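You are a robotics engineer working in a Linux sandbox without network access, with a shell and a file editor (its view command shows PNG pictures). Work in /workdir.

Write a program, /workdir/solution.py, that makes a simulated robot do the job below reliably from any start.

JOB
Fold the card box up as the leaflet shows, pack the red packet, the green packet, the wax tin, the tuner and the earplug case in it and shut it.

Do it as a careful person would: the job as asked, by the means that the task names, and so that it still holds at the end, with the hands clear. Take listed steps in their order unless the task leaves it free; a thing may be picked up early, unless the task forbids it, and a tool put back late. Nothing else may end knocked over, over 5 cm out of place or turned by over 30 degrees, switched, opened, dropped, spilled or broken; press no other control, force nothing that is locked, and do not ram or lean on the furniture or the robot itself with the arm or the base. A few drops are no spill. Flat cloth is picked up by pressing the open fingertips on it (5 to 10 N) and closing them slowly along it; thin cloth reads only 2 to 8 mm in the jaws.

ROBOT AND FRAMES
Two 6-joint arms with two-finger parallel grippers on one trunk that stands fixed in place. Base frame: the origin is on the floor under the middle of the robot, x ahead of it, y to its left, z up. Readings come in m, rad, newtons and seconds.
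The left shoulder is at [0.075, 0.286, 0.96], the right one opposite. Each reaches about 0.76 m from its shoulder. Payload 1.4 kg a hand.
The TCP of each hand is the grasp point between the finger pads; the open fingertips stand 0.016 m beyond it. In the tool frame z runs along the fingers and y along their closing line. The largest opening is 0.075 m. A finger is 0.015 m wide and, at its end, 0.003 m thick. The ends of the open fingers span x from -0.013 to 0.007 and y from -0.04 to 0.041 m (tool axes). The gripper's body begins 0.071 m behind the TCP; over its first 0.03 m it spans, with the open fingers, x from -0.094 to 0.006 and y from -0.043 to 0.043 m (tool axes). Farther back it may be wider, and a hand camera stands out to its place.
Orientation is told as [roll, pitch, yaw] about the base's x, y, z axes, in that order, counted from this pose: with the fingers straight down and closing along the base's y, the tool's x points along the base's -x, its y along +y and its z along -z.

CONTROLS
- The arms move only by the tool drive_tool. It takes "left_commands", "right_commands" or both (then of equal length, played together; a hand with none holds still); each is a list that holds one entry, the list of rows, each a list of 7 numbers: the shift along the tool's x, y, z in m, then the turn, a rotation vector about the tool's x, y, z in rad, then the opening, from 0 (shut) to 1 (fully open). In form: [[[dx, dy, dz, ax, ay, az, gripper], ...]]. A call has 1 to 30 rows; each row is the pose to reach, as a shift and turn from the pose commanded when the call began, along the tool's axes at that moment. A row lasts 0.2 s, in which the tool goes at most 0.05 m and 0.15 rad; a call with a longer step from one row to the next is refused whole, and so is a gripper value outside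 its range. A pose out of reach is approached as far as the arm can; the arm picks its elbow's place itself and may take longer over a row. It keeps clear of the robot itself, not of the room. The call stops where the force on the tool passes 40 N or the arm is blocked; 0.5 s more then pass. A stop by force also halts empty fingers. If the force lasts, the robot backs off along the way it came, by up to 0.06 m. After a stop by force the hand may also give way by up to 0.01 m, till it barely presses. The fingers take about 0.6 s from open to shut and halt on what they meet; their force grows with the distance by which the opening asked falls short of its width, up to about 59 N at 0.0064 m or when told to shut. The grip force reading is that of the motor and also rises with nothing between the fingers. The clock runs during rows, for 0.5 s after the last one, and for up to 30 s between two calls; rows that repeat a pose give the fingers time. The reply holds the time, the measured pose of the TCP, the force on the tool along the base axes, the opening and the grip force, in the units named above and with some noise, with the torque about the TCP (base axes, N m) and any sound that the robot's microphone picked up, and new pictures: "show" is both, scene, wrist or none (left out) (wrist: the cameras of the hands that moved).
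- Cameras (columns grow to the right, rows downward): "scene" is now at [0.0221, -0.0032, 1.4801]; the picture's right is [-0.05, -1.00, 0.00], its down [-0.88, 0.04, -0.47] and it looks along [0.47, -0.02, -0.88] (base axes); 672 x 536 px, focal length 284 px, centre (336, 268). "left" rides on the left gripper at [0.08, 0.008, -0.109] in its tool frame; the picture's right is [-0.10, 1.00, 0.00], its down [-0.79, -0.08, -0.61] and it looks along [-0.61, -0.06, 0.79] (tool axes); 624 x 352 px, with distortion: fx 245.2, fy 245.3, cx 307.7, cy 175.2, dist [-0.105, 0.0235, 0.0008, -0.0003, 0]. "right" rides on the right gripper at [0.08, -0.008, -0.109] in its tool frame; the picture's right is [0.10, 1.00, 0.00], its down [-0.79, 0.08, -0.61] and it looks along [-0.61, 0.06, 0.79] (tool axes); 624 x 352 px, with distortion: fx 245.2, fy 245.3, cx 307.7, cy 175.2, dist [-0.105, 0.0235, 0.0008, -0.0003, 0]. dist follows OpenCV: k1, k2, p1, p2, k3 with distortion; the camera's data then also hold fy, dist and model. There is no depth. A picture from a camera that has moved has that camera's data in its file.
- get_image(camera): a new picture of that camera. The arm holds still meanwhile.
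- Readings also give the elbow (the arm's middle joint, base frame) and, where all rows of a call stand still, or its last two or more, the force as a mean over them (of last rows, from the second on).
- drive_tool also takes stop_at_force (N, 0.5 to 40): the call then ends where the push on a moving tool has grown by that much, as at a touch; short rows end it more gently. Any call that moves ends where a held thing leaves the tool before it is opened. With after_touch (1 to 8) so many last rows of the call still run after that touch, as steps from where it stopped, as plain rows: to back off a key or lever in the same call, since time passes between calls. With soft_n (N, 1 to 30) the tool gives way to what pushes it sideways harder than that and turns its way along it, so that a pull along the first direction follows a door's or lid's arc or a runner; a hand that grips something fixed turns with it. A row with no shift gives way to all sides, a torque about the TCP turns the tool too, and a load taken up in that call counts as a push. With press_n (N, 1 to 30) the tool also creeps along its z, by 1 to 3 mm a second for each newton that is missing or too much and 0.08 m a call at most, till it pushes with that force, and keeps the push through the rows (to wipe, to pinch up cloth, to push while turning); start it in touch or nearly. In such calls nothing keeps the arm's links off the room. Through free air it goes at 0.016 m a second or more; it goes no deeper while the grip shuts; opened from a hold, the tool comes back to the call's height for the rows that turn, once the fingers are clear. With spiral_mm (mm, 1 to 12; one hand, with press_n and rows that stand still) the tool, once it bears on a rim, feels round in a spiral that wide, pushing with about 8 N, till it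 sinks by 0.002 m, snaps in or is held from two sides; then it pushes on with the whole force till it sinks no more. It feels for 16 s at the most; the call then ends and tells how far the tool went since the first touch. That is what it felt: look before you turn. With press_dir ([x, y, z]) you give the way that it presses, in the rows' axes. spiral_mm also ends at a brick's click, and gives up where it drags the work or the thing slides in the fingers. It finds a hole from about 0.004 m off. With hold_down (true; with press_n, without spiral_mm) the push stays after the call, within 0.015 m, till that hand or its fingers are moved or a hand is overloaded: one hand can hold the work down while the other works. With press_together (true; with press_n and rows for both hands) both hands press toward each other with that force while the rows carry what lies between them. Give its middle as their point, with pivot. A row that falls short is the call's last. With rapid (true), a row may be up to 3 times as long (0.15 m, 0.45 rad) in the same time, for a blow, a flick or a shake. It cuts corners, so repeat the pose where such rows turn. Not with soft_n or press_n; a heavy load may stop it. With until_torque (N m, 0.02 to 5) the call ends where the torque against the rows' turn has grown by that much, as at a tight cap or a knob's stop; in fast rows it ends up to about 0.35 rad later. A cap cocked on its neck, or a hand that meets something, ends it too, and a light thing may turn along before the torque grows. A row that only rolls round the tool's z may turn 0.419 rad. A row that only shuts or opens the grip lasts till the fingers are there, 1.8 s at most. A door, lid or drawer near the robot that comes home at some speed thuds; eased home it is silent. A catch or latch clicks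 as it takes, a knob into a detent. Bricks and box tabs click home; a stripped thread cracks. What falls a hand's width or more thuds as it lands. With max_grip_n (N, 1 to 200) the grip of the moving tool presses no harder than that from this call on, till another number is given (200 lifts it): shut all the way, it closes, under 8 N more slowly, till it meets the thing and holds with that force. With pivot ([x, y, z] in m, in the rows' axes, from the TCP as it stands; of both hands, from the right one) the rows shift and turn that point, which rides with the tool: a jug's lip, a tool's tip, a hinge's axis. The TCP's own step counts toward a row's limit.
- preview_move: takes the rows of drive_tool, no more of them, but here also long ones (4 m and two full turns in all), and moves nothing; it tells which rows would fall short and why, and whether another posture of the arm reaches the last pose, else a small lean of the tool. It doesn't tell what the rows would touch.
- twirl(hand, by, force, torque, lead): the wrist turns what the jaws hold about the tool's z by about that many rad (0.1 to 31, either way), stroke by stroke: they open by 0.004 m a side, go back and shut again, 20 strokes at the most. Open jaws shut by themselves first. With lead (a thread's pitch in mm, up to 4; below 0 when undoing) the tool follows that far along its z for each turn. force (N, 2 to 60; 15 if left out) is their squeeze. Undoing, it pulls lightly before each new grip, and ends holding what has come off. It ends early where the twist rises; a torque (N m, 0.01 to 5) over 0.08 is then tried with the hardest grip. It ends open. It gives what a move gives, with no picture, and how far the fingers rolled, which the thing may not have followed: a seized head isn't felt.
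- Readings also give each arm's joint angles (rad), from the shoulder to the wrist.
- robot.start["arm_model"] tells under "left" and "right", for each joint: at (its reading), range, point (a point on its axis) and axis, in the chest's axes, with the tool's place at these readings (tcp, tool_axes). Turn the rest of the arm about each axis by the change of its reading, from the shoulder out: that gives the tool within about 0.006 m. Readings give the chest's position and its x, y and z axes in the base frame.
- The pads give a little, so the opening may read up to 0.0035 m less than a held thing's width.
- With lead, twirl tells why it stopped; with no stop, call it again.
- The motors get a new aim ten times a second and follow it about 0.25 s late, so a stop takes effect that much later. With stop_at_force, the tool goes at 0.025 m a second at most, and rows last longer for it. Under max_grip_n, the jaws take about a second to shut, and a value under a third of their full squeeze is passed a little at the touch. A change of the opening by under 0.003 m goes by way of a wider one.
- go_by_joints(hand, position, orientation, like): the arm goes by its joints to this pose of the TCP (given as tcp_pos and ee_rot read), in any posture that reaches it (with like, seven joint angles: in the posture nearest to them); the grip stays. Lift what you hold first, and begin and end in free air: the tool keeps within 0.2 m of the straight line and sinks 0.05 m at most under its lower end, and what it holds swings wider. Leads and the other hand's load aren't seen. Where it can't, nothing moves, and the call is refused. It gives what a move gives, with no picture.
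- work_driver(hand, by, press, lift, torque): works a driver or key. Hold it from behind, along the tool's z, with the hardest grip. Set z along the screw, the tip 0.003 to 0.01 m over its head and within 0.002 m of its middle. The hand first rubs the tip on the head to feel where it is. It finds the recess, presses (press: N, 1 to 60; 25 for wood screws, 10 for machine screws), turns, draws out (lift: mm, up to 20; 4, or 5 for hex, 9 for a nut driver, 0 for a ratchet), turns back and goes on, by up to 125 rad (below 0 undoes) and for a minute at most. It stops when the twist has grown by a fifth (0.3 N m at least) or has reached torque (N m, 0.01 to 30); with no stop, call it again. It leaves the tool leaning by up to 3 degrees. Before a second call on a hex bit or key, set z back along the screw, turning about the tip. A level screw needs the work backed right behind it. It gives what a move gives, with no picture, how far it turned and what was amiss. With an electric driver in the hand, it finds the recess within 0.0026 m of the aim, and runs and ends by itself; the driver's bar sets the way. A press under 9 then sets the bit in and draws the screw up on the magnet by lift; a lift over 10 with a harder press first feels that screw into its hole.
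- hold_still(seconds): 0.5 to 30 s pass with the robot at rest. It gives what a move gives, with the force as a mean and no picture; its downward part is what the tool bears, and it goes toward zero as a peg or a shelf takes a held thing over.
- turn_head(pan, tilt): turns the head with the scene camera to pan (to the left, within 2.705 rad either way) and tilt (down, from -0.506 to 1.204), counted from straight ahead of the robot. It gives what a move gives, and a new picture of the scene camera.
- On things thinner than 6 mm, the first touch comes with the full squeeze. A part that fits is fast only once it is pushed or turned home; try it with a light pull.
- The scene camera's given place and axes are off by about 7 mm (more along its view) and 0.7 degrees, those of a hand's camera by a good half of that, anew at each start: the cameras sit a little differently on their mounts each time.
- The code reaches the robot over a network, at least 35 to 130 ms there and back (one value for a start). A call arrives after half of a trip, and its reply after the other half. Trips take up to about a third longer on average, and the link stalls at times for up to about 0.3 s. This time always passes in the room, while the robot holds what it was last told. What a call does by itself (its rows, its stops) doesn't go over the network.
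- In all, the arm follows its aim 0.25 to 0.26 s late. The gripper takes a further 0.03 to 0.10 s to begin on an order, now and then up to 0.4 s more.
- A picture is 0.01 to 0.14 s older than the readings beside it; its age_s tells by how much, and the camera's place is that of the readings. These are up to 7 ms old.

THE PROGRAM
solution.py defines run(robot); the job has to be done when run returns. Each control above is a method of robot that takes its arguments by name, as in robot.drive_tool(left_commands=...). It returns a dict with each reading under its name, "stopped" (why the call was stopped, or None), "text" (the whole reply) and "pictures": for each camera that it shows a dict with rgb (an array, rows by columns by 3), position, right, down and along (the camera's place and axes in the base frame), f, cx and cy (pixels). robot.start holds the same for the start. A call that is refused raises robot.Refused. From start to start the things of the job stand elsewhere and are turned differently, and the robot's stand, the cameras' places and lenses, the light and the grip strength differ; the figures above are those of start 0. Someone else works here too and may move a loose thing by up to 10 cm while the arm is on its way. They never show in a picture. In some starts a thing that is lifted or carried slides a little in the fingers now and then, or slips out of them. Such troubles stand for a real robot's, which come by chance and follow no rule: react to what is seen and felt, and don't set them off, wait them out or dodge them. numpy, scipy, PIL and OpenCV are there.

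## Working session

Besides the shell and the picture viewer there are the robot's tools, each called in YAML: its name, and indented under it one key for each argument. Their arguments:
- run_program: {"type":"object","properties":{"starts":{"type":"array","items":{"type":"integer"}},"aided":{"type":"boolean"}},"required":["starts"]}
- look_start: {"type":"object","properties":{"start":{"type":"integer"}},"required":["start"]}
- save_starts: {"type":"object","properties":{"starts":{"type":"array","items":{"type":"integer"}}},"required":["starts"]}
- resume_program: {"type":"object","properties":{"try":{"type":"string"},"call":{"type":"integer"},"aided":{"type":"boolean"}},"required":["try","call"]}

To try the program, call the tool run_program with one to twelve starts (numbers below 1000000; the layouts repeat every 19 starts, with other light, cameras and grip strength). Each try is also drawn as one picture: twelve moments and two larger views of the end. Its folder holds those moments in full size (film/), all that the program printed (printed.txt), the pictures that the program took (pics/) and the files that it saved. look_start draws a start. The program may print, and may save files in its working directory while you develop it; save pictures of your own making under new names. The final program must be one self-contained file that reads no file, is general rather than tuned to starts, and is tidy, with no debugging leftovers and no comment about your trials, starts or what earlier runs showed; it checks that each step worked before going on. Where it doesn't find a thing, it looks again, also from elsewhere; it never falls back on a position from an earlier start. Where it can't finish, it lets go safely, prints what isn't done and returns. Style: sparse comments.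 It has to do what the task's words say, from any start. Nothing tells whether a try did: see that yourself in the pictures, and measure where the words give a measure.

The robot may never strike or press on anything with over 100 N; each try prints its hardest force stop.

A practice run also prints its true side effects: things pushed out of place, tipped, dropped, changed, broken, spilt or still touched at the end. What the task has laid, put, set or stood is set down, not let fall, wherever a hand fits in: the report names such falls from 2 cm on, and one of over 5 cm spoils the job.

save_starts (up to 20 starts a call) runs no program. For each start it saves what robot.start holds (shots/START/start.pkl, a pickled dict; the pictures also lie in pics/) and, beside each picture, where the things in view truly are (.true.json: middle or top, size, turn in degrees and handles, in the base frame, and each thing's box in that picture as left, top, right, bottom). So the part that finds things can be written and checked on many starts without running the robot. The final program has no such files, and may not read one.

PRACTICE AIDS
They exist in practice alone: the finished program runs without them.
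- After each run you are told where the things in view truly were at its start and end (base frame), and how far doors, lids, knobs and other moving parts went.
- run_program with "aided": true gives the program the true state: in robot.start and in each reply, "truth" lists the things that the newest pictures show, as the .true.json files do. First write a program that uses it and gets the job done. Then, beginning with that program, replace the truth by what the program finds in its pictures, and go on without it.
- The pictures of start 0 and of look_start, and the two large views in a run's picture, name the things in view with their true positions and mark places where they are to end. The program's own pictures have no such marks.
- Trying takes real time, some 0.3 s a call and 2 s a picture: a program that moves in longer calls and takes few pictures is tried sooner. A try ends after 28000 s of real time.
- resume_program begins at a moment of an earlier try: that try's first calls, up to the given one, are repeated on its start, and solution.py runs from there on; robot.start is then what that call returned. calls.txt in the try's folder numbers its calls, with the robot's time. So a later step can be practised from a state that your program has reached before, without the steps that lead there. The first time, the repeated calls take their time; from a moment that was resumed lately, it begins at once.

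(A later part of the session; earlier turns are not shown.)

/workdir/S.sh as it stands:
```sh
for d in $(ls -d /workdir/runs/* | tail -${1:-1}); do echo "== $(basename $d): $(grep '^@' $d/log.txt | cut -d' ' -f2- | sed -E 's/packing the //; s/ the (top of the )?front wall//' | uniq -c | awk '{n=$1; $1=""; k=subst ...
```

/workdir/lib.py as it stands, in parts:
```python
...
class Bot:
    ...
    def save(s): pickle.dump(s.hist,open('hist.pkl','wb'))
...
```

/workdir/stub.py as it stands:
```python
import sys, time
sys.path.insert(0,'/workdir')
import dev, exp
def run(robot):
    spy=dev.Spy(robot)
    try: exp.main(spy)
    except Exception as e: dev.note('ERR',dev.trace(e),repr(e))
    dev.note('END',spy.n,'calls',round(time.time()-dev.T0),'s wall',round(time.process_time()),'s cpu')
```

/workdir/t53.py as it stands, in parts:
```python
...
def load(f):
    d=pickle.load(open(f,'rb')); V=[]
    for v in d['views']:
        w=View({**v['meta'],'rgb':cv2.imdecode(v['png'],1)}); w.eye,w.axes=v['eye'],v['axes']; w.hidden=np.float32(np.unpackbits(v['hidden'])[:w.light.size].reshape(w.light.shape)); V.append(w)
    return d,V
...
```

View /workdir/view/ends.png

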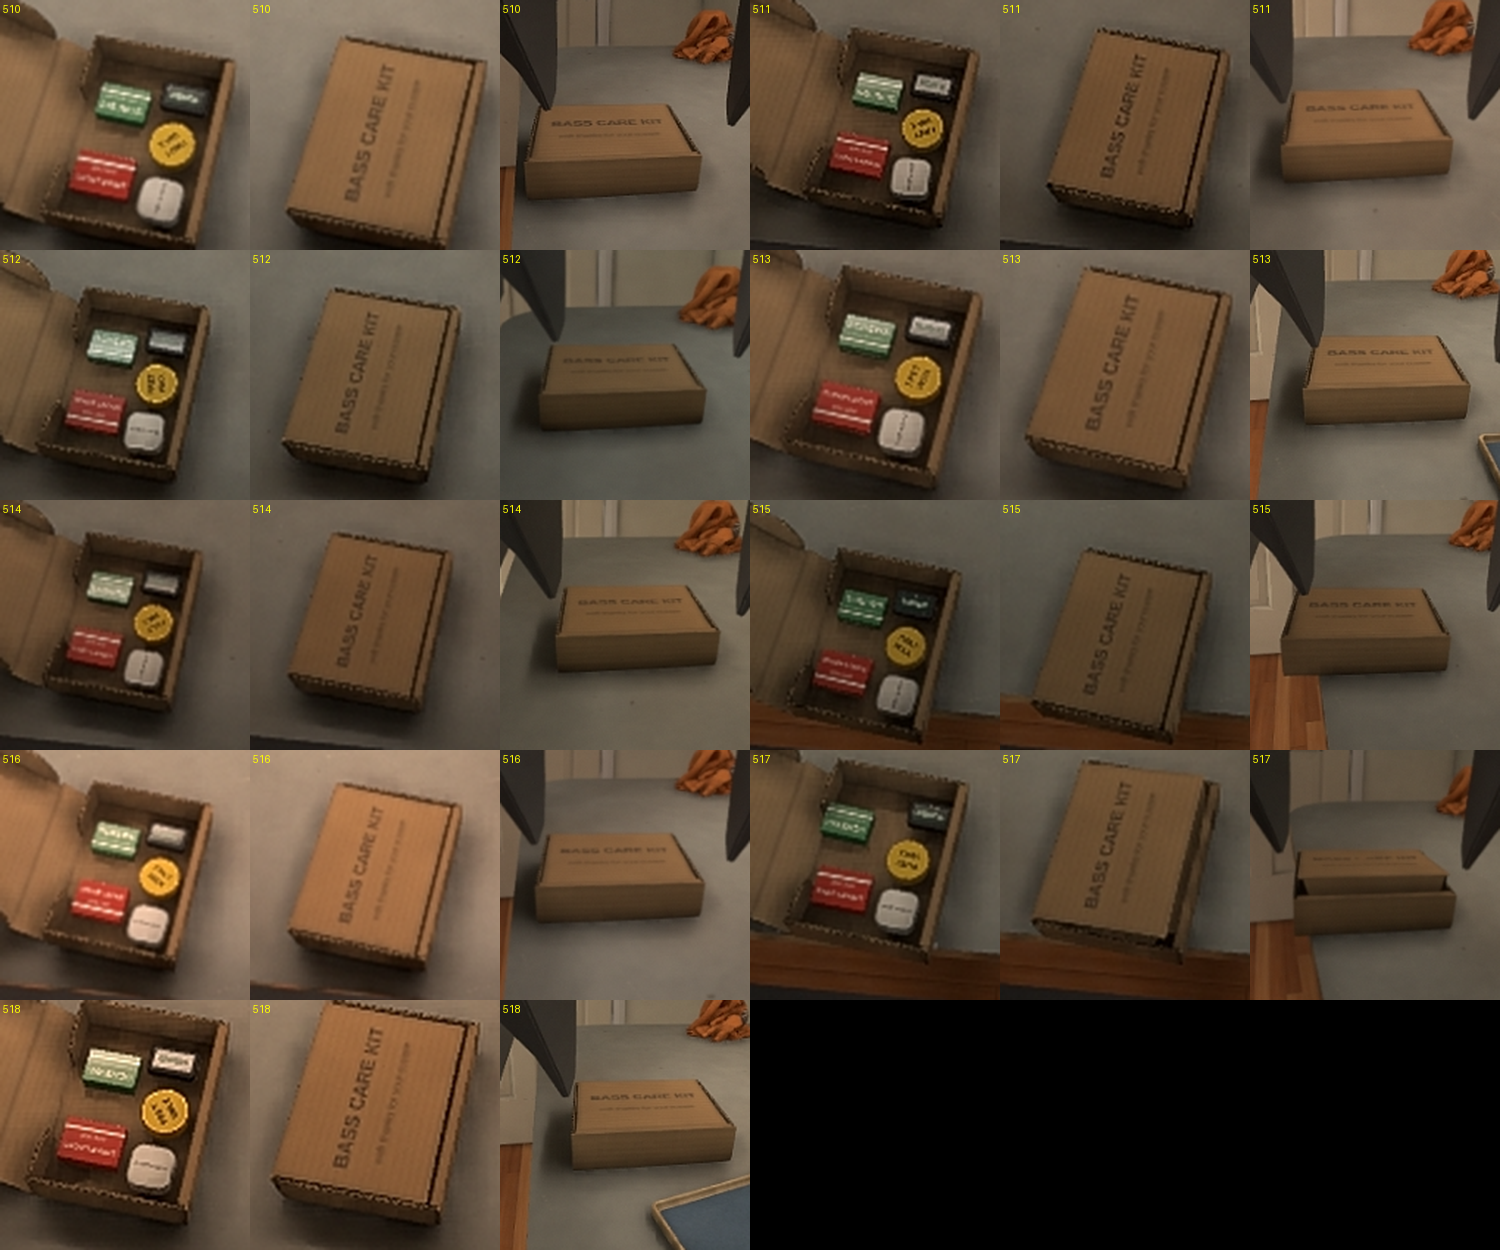

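```bash
cd /workdir; cat > t57.py <<'E'
import sys,glob,json,numpy as np
from PIL import Image,ImageDraw
d=sys.argv[1]; N=sys.argv[2:]
def crop(f,p,r,size=370):
    j=json.load(open(f[:-3]+'json')); d=np.array(p)-j['position']
    z=d@j['along']; fx=j.get('f',j.get('fx'))
    u=j['cx']+fx*(d@j['right'])/z; v=j['cy']+fx*(d@j['down'])/z
    return Image.open(f).convert('RGB').crop((int(u-r),int(v-r),int(u+r),int(v+r))).resize((size,size),Image.LANCZOS)
m=Image.new('RGB',(1480,370*((len(N)+3)//4)))
for i,n in enumerate(N):
    im=crop(f'runs/{d}/pics/{n}_scene.png',(.325,.13,.745),55).point(lambda v:min(255,int(v*1.6))); ImageDraw.Draw(im).text((3,3),n,fill=(255,255,0)); m.paste(im,(i%4*370,i//4*370))
m.save('view/m.png')
E
ls runs/110_start517/pics | grep scene.png | tail -16 | tr '\n' ' '; python t57.py 110_start517 $(ls runs/110_start517/pics | grep scene.png | tail -16 | cut -c1-3 | sed -n '1p;3p;5p;7p;9p;11p;13p;15p'); sed -n 590,603p runs/110_start517/calls.txt | cut -c1-200; ls runs/110_start517
```

```text
519_scene.png 537_scene.png 541_scene.png 567_scene.png 571_scene.png 591_scene.png 595_scene.png 616_scene.png 620_scene.png 648_scene.png 652_scene.png 668_scene.png 672_scene.png 694_scene.png 698_scene.png 720_scene.png 590 1552.9 s drive_tool
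591 1555.5 s drive_tool
592 1556.4 s drive_tool
593 1557.2 s drive_tool
594 1558.2 s drive_tool
595 1558.9 s drive_tool
596 1559.7 s drive_tool
597 1560.4 s drive_tool
598 1561.2 s drive_tool
599 1562.1 s drive_tool
600 1563.7 s drive_tool
601 1564.8 s drive_tool
602 1566.2 s drive_tool
603 1568.7 s drive_tool
calls.txt
film
film.png
pics
printed.txt
solution.py
```

View /workdir/view/m.png

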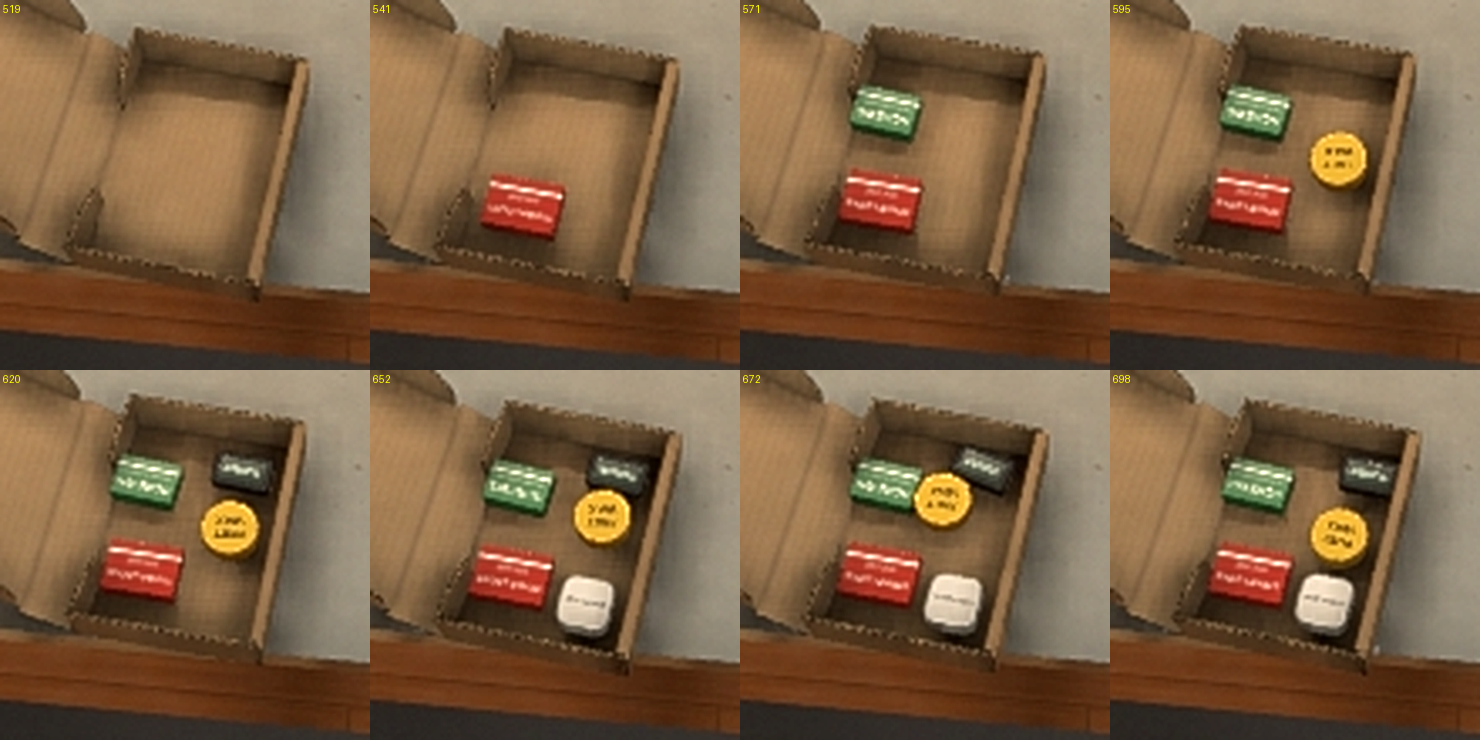

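```bash
cd /workdir; for s in 514 515 516; do n=$(grep -n -m1 go_by runs/110_start$s/calls.txt | cut -d: -f1); sed -n "$((n-22)),${n}p" runs/110_start$s/calls.txt | awk '{printf "%s:%.1f%s ", $1,$2-t,substr($4,1,1); t=$2} END{print ""}'; done; for r in 104_start401 104_start405 104_start411; do grep curl_front runs/$r/trace.txt | cut -c1-150; done; grep -h "curl_front.*force on" runs/*/trace.txt | cut -c1-150 | tail; cp stub.py solution.py
```

```text
162:429.7d 163:0.9d 164:1.5d 165:1.5d 166:1.3d 167:1.2d 168:1.5d 169:4.0d 170:0.1g 171:0.1g 172:0.1g 173:4.6d 174:1.8d 175:4.0d 176:2.0d 177:1.6d 178:1.2d 179:1.3d 180:1.4d 181:1.2d 182:1.4d 183:3.9d 184:0.8g 
190:513.8d 191:1.0d 192:1.5d 193:1.6d 194:1.7d 195:1.2d 196:1.6d 197:4.0d 198:0.1g 199:0.2g 200:0.1g 201:4.7d 202:1.8d 203:4.7d 204:2.0d 205:1.6d 206:1.3d 207:1.4d 208:1.4d 209:1.2d 210:1.4d 211:4.0d 212:0.8g 
159:422.5d 160:1.5d 161:1.5d 162:1.8d 163:1.8d 164:2.1d 165:4.0d 166:0.1g 167:0.1g 168:0.1g 169:4.5d 170:1.8d 171:4.0d 172:1.6d 173:0.9d 174:1.6d 175:1.3d 176:1.4d 177:1.4d 178:1.2d 179:1.4d 180:4.0d 181:0.8g 
227 curl_front:292 r(40,-200,51) e(0,-2,0) F(-1,-3,3) g50.2/0 
228 curl_front:293 r(52,-160,23) e(2,0,3) F(-1,-5,3) g50.2/0 
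229 curl_front:298 r(49,-88,43) e(15,1,20) F(-0,-5,4) g19.7/0 rfe=76 inner=19 top=111
231 curl_front:303 r(41,-156,57) e(-1,0,-3) F(0,3,-3) g19.8/0 rfe=72 inner=7 top=63
232 curl_front:304 l(-17,-65,49) e(-2,-1,0) F(1,-1,-2) g0.1/3 
198 curl_front:292 r(39,-200,52) e(-0,-2,1) F(-1,-2,4) g49.9/0 
199 curl_front:293 r(51,-161,24) e(1,-0,4) F(-2,-3,2) g49.9/0 
200 curl_front:298 r(48,-82,51) e(17,6,31) F(-1,-8,7) g20.0/0 top=99 inner=29 rfe=74
202 curl_front:303 r(42,-156,57) e(1,1,-2) F(2,4,-3) g20.1/0 top=56 inner=13 rfe=71
203 curl_front:304 l(-17,-65,46) e(-2,-1,-3) F(3,2,-2) g0.0/0 
176 curl_front:292 r(38,-200,50) e(-2,-2,-1) F(-1,-3,2) g50.0/0 
177 curl_front:293 r(50,-162,23) e(-0,-1,4) F(-0,-2,2) g50.0/0 
178 curl_front:298 r(45,-79,52) e(12,9,30) F(-1,-8,6) g19.7/0 rfe=77 top=114 inner=16 lfe=77
180 curl_front:303 r(42,-157,58) e(1,-1,-1) F(1,4,-2) g19.5/0 rfe=73 top=65 inner=7 lfe=73
181 curl_front:304 l(-18,-65,45) e(-3,-1,-4) F(-1,-1,-1) g0.2/15 
177 curl_front:290 r(52,-164,24) e(0,0,0) F(-0,0,0) g50.0/0  stopped in row 6 (right hand): the force on the tool passed its limit at 40 N (the readin
```

run_program:
  starts: [517,515]
  aided: true

```text
start 517: the program ran to its end; ended at 1569 s after 591 calls; force stops 0; side effects: none; picture: runs/111_start517/film.png
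truly, at the start (base frame, m): card box middle [0.444, 0.169, 0.721], turned -102.0 degrees; red packet middle [0.593, -0.152, 0.734], turned -20.0 degrees; card box inside top [0.446, 0.168, 0.723], turned -102.0 degrees; green packet middle [0.677, -0.182, 0.734], turned -20.0 degrees; wax tin middle [0.568, -0.217, 0.734], turned -20.0 degrees; tuner middle [0.652, -0.247, 0.734], turned -20.0 degrees; earplug case middle [0.587, -0.296, 0.734], turned -20.0 degrees; card box right front ear middle [0.326, 0.077, 0.721], turned to -0.0 degrees (shut 90.0, open 0.0); card box right side middle [0.421, 0.057, 0.721], turned to 0.0 degrees (shut 90.0, open 0.0); card box front wall middle [0.352, 0.188, 0.721], turned to -0.0 degrees (shut 90.0, open 0.0); card box wall top middle [0.326, 0.193, 0.721], turned to -0.0 degrees (shut 90.0, open 0.0); card box inner wall middle [0.302, 0.198, 0.721], turned to 0.0 degrees (shut 90.0, open 0.0); card box right back ear middle [0.513, 0.038, 0.721], turned to 0.0 degrees (shut 90.0, open 0.0); card box back wall middle [0.536, 0.15, 0.721], turned to -0.0 degrees (shut 90.0, open 0.0); card box left front ear middle [0.372, 0.3, 0.721], turned to -0.0 degrees (shut 90.0, open 0.0); card box left side middle [0.467, 0.28, 0.721], turned to 0.0 degrees (shut 90.0, open 0.0)
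truly, at the end (base frame, m): card box middle [0.334, 0.124, 0.721], turned -6.0 degrees; card box inside top [0.334, 0.126, 0.723], turned -6.0 degrees; card box wall top middle [0.328, 0.056, 0.766], turned to 91.5 degrees (shut 90.0, open 0.0); card box back wall middle [0.341, 0.197, 0.744], turned to 87.3 degrees (shut 90.0, open 0.0); card box front wall middle [0.327, 0.053, 0.744], turned to 89.4 degrees (shut 90.0, open 0.0); card box inner wall middle [0.328, 0.06, 0.744], turned to 87.6 degrees (shut 90.0, open 0.0); card box lid flap middle [0.328, 0.064, 0.743], turned to 84.8 degrees (shut 90.0, open 0.0); card box left lid wing middle [0.248, 0.138, 0.747], turned to 89.3 degrees (shut 90.0, open 0.0); card box lid middle [0.335, 0.131, 0.764], turned to 94.8 degrees (shut 90.0, open 0.0); card box left side middle [0.243, 0.133, 0.744], turned to 89.6 degrees (shut 90.0, open 0.0); card box right side middle [0.426, 0.116, 0.744], turned to 89.6 degrees (shut 90.0, open 0.0); goods tray middle [0.61, -0.232, 0.726], turned -20.0 degrees
truly, parts that move: card box right front ear turns from 90 (shut) to 0 (open) degrees: -0 at the start, -6.2 to 128.8 on the way, 89.6 at the end; card box right side turns from 90 (shut) to 0 (open) degrees: 0 at the start, -0.1 to 138.8 on the way, 89.6 at the end; card box front wall turns from 90 (shut) to 0 (open) degrees: -0 at the start, -0.2 to 93.6 on the way, 89.4 at the end; card box wall top turns from 90 (shut) to 0 (open) degrees: -0 at the start, -0 to 114.2 on the way, 91.5 at the end; card box inner wall turns from 90 (shut) to 0 (open) degrees: 0 at the start, 0 to 110 on the way, 87.6 at the end; card box right back ear turns from 90 (shut) to 0 (open) degrees: 0 at the start, -6.4 to 151.4 on the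 way, 89.4 at the end; card box back wall turns from 90 (shut) to 0 (open) degrees: -0 at the start, -1.5 to 90.7 on the way, 87.3 at the end; card box left front ear turns from 90 (shut) to 0 (open) degrees: -0 at the start, -5.3 to 129.6 on the way, 89.6 at the end

start 515: the program ran to its end; ended at 1708 s after 638 calls; force stops 0; side effects: none; picture: runs/111_start515/film.png
truly, at the start (base frame, m): card box middle [0.442, 0.12, 0.721], turned -112.0 degrees; red packet middle [0.474, -0.256, 0.734], turned 98.0 degrees; card box inside top [0.444, 0.119, 0.723], turned -112.0 degrees; green packet middle [0.461, -0.168, 0.734], turned 98.0 degrees; wax tin middle [0.544, -0.248, 0.734], turned 98.0 degrees; tuner middle [0.53, -0.159, 0.734], turned 98.0 degrees; earplug case middle [0.604, -0.193, 0.734], turned 98.0 degrees; card box right front ear middle [0.311, 0.049, 0.721], turned to -0.0 degrees (shut 90.0, open 0.0); card box wall top middle [0.331, 0.164, 0.721], turned to -0.0 degrees (shut 90.0, open 0.0); card box front wall middle [0.355, 0.154, 0.721], turned to -0.0 degrees (shut 90.0, open 0.0); card box inner wall middle [0.307, 0.173, 0.721], turned to 0.0 degrees (shut 90.0, open 0.0); card box right side middle [0.401, 0.014, 0.721], turned to 0.0 degrees (shut 90.0, open 0.0); card box left front ear middle [0.394, 0.261, 0.721], turned to -0.0 degrees (shut 90.0, open 0.0); card box right back ear middle [0.488, -0.02, 0.721], turned to 0.0 degrees (shut 90.0, open 0.0); card box back wall middle [0.53, 0.085, 0.721], turned to -0.0 degrees (shut 90.0, open 0.0); card box left side middle [0.484, 0.226, 0.721], turned to 0.0 degrees (shut 90.0, open 0.0)
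truly, at the end (base frame, m): card box middle [0.306, 0.125, 0.721], turned -7.0 degrees; card box inside top [0.306, 0.126, 0.723], turned -7.0 degrees; card box wall top middle [0.298, 0.057, 0.767], turned to 90.6 degrees (shut 90.0, open 0.0); card box front wall middle [0.297, 0.053, 0.744], turned to 89.3 degrees (shut 90.0, open 0.0); card box back wall middle [0.315, 0.197, 0.744], turned to 87.4 degrees (shut 90.0, open 0.0); card box inner wall middle [0.298, 0.06, 0.744], turned to 88.5 degrees (shut 90.0, open 0.0); card box lid flap middle [0.299, 0.065, 0.743], turned to 84.5 degrees (shut 90.0, open 0.0); card box lid middle [0.307, 0.132, 0.764], turned to 95.1 degrees (shut 90.0, open 0.0); card box left lid wing middle [0.22, 0.141, 0.747], turned to 88.5 degrees (shut 90.0, open 0.0); goods tray middle [0.537, -0.203, 0.726], turned 98.0 degrees; card box left side middle [0.215, 0.136, 0.744], turned to 89.7 degrees (shut 90.0, open 0.0); card box right side middle [0.397, 0.113, 0.744], turned to 89.6 degrees (shut 90.0, open 0.0)
truly, parts that move: card box right front ear turns from 90 (shut) to 0 (open) degrees: -0 at the start, -5.8 to 127.7 on the way, 89.6 at the end; card box wall top turns from 90 (shut) to 0 (open) degrees: -0 at the start, -0.1 to 118.4 on the way, 90.6 at the end; card box front wall turns from 90 (shut) to 0 (open) degrees: -0 at the start, -0.2 to 93.4 on the way, 89.3 at the end; card box inner wall turns from 90 (shut) to 0 (open) degrees: 0 at the start, 0 to 110 on the way, 88.5 at the end; card box right side turns from 90 (shut) to 0 (open) degrees: 0 at the start, -0.1 to 138.6 on the way, 89.6 at the end; card box left front ear turns from 90 (shut) to 0 (open) degrees: -0 at the start, -5.8 to 129.2 on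 the way, 89.6 at the end; card box right back ear turns from 90 (shut) to 0 (open) degrees: 0 at the start, -6 to 150.5 on the way, 89.5 at the end; card box back wall turns from 90 (shut) to 0 (open) degrees: -0 at the start, -1.6 to 90.7 on the way, 87.4 at the end
```

```bash
cd /workdir; sh S.sh 2; for s in 517 515; do grep ^cal runs/111_start$s/log.txt | sed -E 's/  +/ /g'; sed -n '/packing the red/,$p' runs/111_start$s/log.txt | sed -E 's/  +/ /g; s/!top-?[0-9]+|!inner\+[0-9]+//g'; grep curl_front runs/111_start$s/trace.txt | cut -c1-190; done
```

```text
== 111_start515: bending x1, locking x7, right back ear x2, back x3, right wing x1, left wing x1, flap x1,  flats 12
[-39 27 0] -91 [37 30 0] -91 [2 -27 0] -111 [54 -26 0] -91 [-50 -28 0] 180 | short -1.92 > back=87 lid=95 flap=84 | seen 90 92 86 [-0.6 4.8 0.1] END 638 calls 1505 s wall 102 s cpu
== 111_start517: bending x1, right back ear x3, back x3, right wing x1, left wing x1, flap x1,  flats 7
[-38 25 0] 90 [38 29 0] 89 [4 -28 0] 100 [56 -26 0] 89 [-51 -30 0] 89 | short -2.89 > lbe=89 lid=95 flap=85 | seen 90 92 87 [0.9 5.8 1.1] END 591 calls 1419 s wall 93 s cpu
cal left 11 0.81 off [-0.5 -0. 0. 0.1 0.5 -0.8] base [18.1 3.5 -1.1] sag [ 1.4 1.8 8.4 10.7 4.9] cam [-5.3 -1.4 4.5]
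cal left 11 0.81 off [-0.5 -0. 0.1 0.1 0.5 -0.8] base [18. 3.5 -0.9] sag [ 1.4 1.8 8.5 10.8 4.8] cam [-5.3 -1.4 4.6]
cal right 11 0.7 off [ 1. 0.6 -0.6 -4. 0.8 1.5] base [5.3 0.8 4.3] sag [ 0.9 1.4 6.5 7.4 11.7] cam [ 5.4 -1.2 0.5]
cal right 11 0.68 off [ 1. 0.6 -0.6 -4. 0.8 1.5] base [5.2 0.9 4.4] sag [ 0.9 1.5 6.5 7.5 11.1] cam [ 5.4 -1.1 0.6]
@448 packing the red packet
 red p 1.81 [ 616. -140.] 160 [1.12, 0.04, -36.0, 25.0, 85.0, 25.0]
 red p 1.74 [ 619. -143.] 160 [1.31, 0.04, -36.0, 30.0, 85.0, 30.0]
 grip 39.2 22.6 [-1.7 0.1 -1.9]
 put 39.6 [-0.7 -0. 1.3]
 >  
 seen [-40.1 26.3] 1.59 true [-38.8 25.1 0. ] 90.0
@475 packing the green packet
 green 1.19 [ 699. -169.] 160 [0.49, 0.034, -32.0, 45.0, 84.0, 45.0]
 green 1.36 [ 704. -173.] 160 [0.69, 0.034, -31.0, 45.0, 84.0, 45.0]
 grip 33.5 21.8 [ 0. 0.6 -2.1]
 put 33.5 [-0.7 -0.7 -1.1]
 >  
 seen [36.8 30.1] 1.74 true [38.2 29.1 0. ] 89.0
@499 packing the wax tin
 wax t 2.04 [ 591. -206.] 0 [1.16, 0.044, -40.0, 15.0, 84.0, 15.0]
 wax t 1.83 [ 593. -209.] 0 [1.35, 0.044, -40.0, 15.0, 84.0, 15.0]
 grip 43.2 22.3 [-0.4 -0.2 -1.8]
 put 43.2 [ 0.6 -0. 1.3]
 >  
 seen [ 1.9 -29. ] 1.68 true [ 4. -28.7 0. ] 100.0
@522 packing the tuner
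 tuner 1.56 [ 673. -234.] 160 [1.06, 0.03, -26.0, 35.0, 84.0, 35.0]
 tuner 1.37 [ 676. -238.] 160 [1.26, 0.03, -26.0, 35.0, 84.0, 35.0]
 grip 29.2 21.6 [-0.6 0.5 -1.5]
 put 29.2 [0.3 0.5 0. ]
 >  
 seen [ 54.7 -26.1] 0.0 true [ 56.1 -26.3 0. ] 89.0
@546 packing the earplug case
 earpl 1.85 [ 610. -284.] 160 [1.02, 0.04, -22.0, 20.0, 84.0, 20.0]
 earpl 1.65 [ 612. -288.] 160 [1.22, 0.04, -21.0, 20.0, 84.0, 20.0]
 grip 39.6 22.1 [ 1.2 0. -0.3]
 put 39.6 [-0.3 -0.1 -0.6]
 > !x+3  
 seen [-54.1 -30.9] 1.81 true [-51.1 -30.5 0. ] 89.0
@570 shutting the lid
 short -3.13
 pushed back=86 lid=71 flap=106
 short -2.89
 > lbe=89 lid=95 flap=85 | seen 90 92 87 [0.9 5.8 1.1]
END 591 calls 1419 s wall 93 s cpu
190 curl_front:299 r(39,-200,50) e(-1,-2,-1) F(0,-2,2) g49.9/0 
191 curl_front:300 r(51,-161,22) e(1,-1,2) F(-1,-5,3) g49.9/0 
192 curl_front:305 r(42,-81,48) e(11,8,28) F(-1,-5,6) g19.9/0 top=114 inner=18
194 curl_front:310 r(41,-156,56) e(-1,1,-3) F(1,4,-1) g19.9/0 top=63 inner=7
195 curl_front:311 l(-16,-65,48) e(-1,-1,-1) F(-0,-1,-0) g0.0/40 
cal left 10 1.11 off [-0.6 -0.8 0.8 -8.7 -0.4 4. ] base [-33.2 5.2 5.9] sag [ 1.9 2. 7.6 10.4 16.9] cam [-6.1 0.2 10.2]
cal left 11 1.18 off [-0.6 -0.8 0.3 -8.3 -0.5 4. ] base [-34.2 5.3 4.3] sag [ 2.3 2.5 6.9 10.7 16. ] cam [-5.6 0.5 9.9]
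cal right 10 0.62 off [ 0.2 0.4 -0.2 -0.9 -0.6 -1. ] base [2.6 0.6 4.6] sag [0.8 1.6 8.8 9.7 6.9] cam [ 2.4 -1.8 -1. ]
cal right 11 0.63 off [ 0.2 0.4 -0.1 -0.9 -0.6 -0.9] base [3.1 0.4 4.5] sag [ 0.6 1.4 7.9 11.1 6.6] cam [ 2.4 -1.9 -1.3]
@496 packing the red packet
 red p 1.75 [ 480. -252.] 100 [1.17, 0.04, -87.0, 10.0, 84.0, 10.0]
 red p 1.7 [ 479. -254.] 100 [1.37, 0.04, -86.0, 10.0, 84.0, 10.0]
 grip 39.7 20.4 [-1.2 0.3 -0.6]
 put 39.7 [ 0. -1. -2.2]
 >  
 seen [-40.7 28.7] 1.73 true [-39.6 27.4 0. ] -91.0
@523 packing the green packet
 green 1.45 [ 465. -165.] 100 [1.16, 0.034, -99.0, 15.0, 83.0, 15.0]
 green 1.4 [ 466. -167.] 100 [1.35, 0.034, -98.0, 15.0, 83.0, 15.0]
 grip 33.6 23.0 [-0.3 0.1 0.5]
 put 33.6 [0.5 0.5 1.5]
 >  
 seen [37.4 31.4] 1.75 true [37.5 30.8 0. ] -91.0
@546 packing the wax tin
 wax t 1.94 [ 549. -243.] 0 [1.2, 0.044, -67.0, 0.0, 83.0, 0.0]
 wax t 1.88 [ 549. -244.] 0 [1.4, 0.044, -67.0, 0.0, 83.0, 0.0]
 grip 42.9 23.0 [-0.4 -0.5 -1.4]
 put 42.9 [0.8 0.6 1.4]
 >  
 seen [ 3.2 -27.8] 1.68 true [ 2.4 -27.9 0. ] -111.0
@569 packing the tuner
 tuner 1.49 [ 532. -153.] 100 [1.17, 0.03, -97.0, 10.0, 83.0, 10.0]
 tuner 1.42 [ 534. -154.] 100 [1.37, 0.03, -97.0, 10.0, 83.0, 10.0]
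 grip 29.6 22.2 [-0.4 -0.2 -1.2]
 put 29.6 [1. 0.1 0.7]
 >  
 seen [ 55.3 -26.9] 0.0 true [ 54.6 -26.5 0. ] -91.0
@593 packing the earplug case
 earpl 1.7 [ 609. -188.] 4 [0.95, 0.04, -8.0, 20.0, 83.0, 20.0]
 earpl 1.5 [ 608. -189.] 12 [1.15, 0.04, 1.0, 20.0, 83.0, 20.0]
 grip 40.0 23.5 [-0.4 -0.2 -0.9]
 put 39.8 [ 0.4 -0.1 -0.6]
 > x=307  
 seen [-50.9 -28.4] 1.78 true [-50.6 -28.3 0. ] 180.0
@617 shutting the lid
 short -2.05
 pushed y=122 back=85 lbe=90 lid=73 flap=108
 short -1.92
 > back=87 lid=95 flap=84 | seen 90 92 86 [-0.6 4.8 0.1]
END 638 calls 1505 s wall 102 s cpu
214 curl_front:299 r(39,-201,51) e(-1,-3,0) F(-1,-0,2) g49.7/0 
215 curl_front:300 r(51,-160,24) e(1,1,4) F(-2,-3,4) g49.7/0 
216 curl_front:305 r(51,-93,36) e(16,-4,13) F(0,-7,5) g20.3/0 rfe=79 top=118 inner=16 lfe=79
218 curl_front:310 r(40,-158,56) e(-1,-1,-4) F(1,4,-3) g20.3/0 rfe=75 top=70 inner=8 lfe=76
219 curl_front:311 l(-15,-66,47) e(-0,-2,-2) F(-1,-1,-1) g0.2/2 
```

```bash
cd /workdir && ls && ls src good && wc -l src/*.py && diff -r src good/src_v5 && echo same
```

```text
C.sh
L.sh
M.sh
S.sh
T.sh
__pycache__
build.py
cal.pkl
cal8a.pkl
cal8b.pkl
col.py
dev.py
dry.py
ends.py
errs.pkl
exp.py
exp_cal.py
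exp_main.py
final.py
fit.py
good
kin.py
lib.py
lk.py
mont.py
old
pics
probe.pkl
probe2.pkl
runs
shots
sight.pkl
solution.py
src
start0
stub.py
sub.py
sweep.py
t10.py
t11.py
t12.py
t13.py
t14.py
t15.py
t16.py
t17.py
t18.py
t19.py
t19b.py
t2.py
t20.py
t21.py
t22.py
t23.py
t24.py
t3.py
t30.py
t31.py
t32.py
t33.py
t34.py
t35.py
t36.py
t37.py
t38.py
t39.py
t40.py
t41.py
t42.py
t50.py
t51.py
t52.py
t53.py
t54.py
t55.py
t56.py
t57.py
t7.py
t8.py
t9.py
view
vis.py
good:
src_v4
src_v5
v1.py
v2.py
v3.py
v4.py
v5.py

src:
p1_arm.py
p2_motion.py
p3_box.py
p4_vision.py
p4b_track.py
p5_moves.py
p5b_push.py
p6_job.py
p7_goods.py
p8_main.py
  200 src/p1_arm.py
  170 src/p2_motion.py
  134 src/p3_box.py
  216 src/p4_vision.py
   76 src/p4b_track.py
   92 src/p5_moves.py
   86 src/p5b_push.py
  531 src/p6_job.py
  160 src/p7_goods.py
  123 src/p8_main.py
 1788 total
same
```

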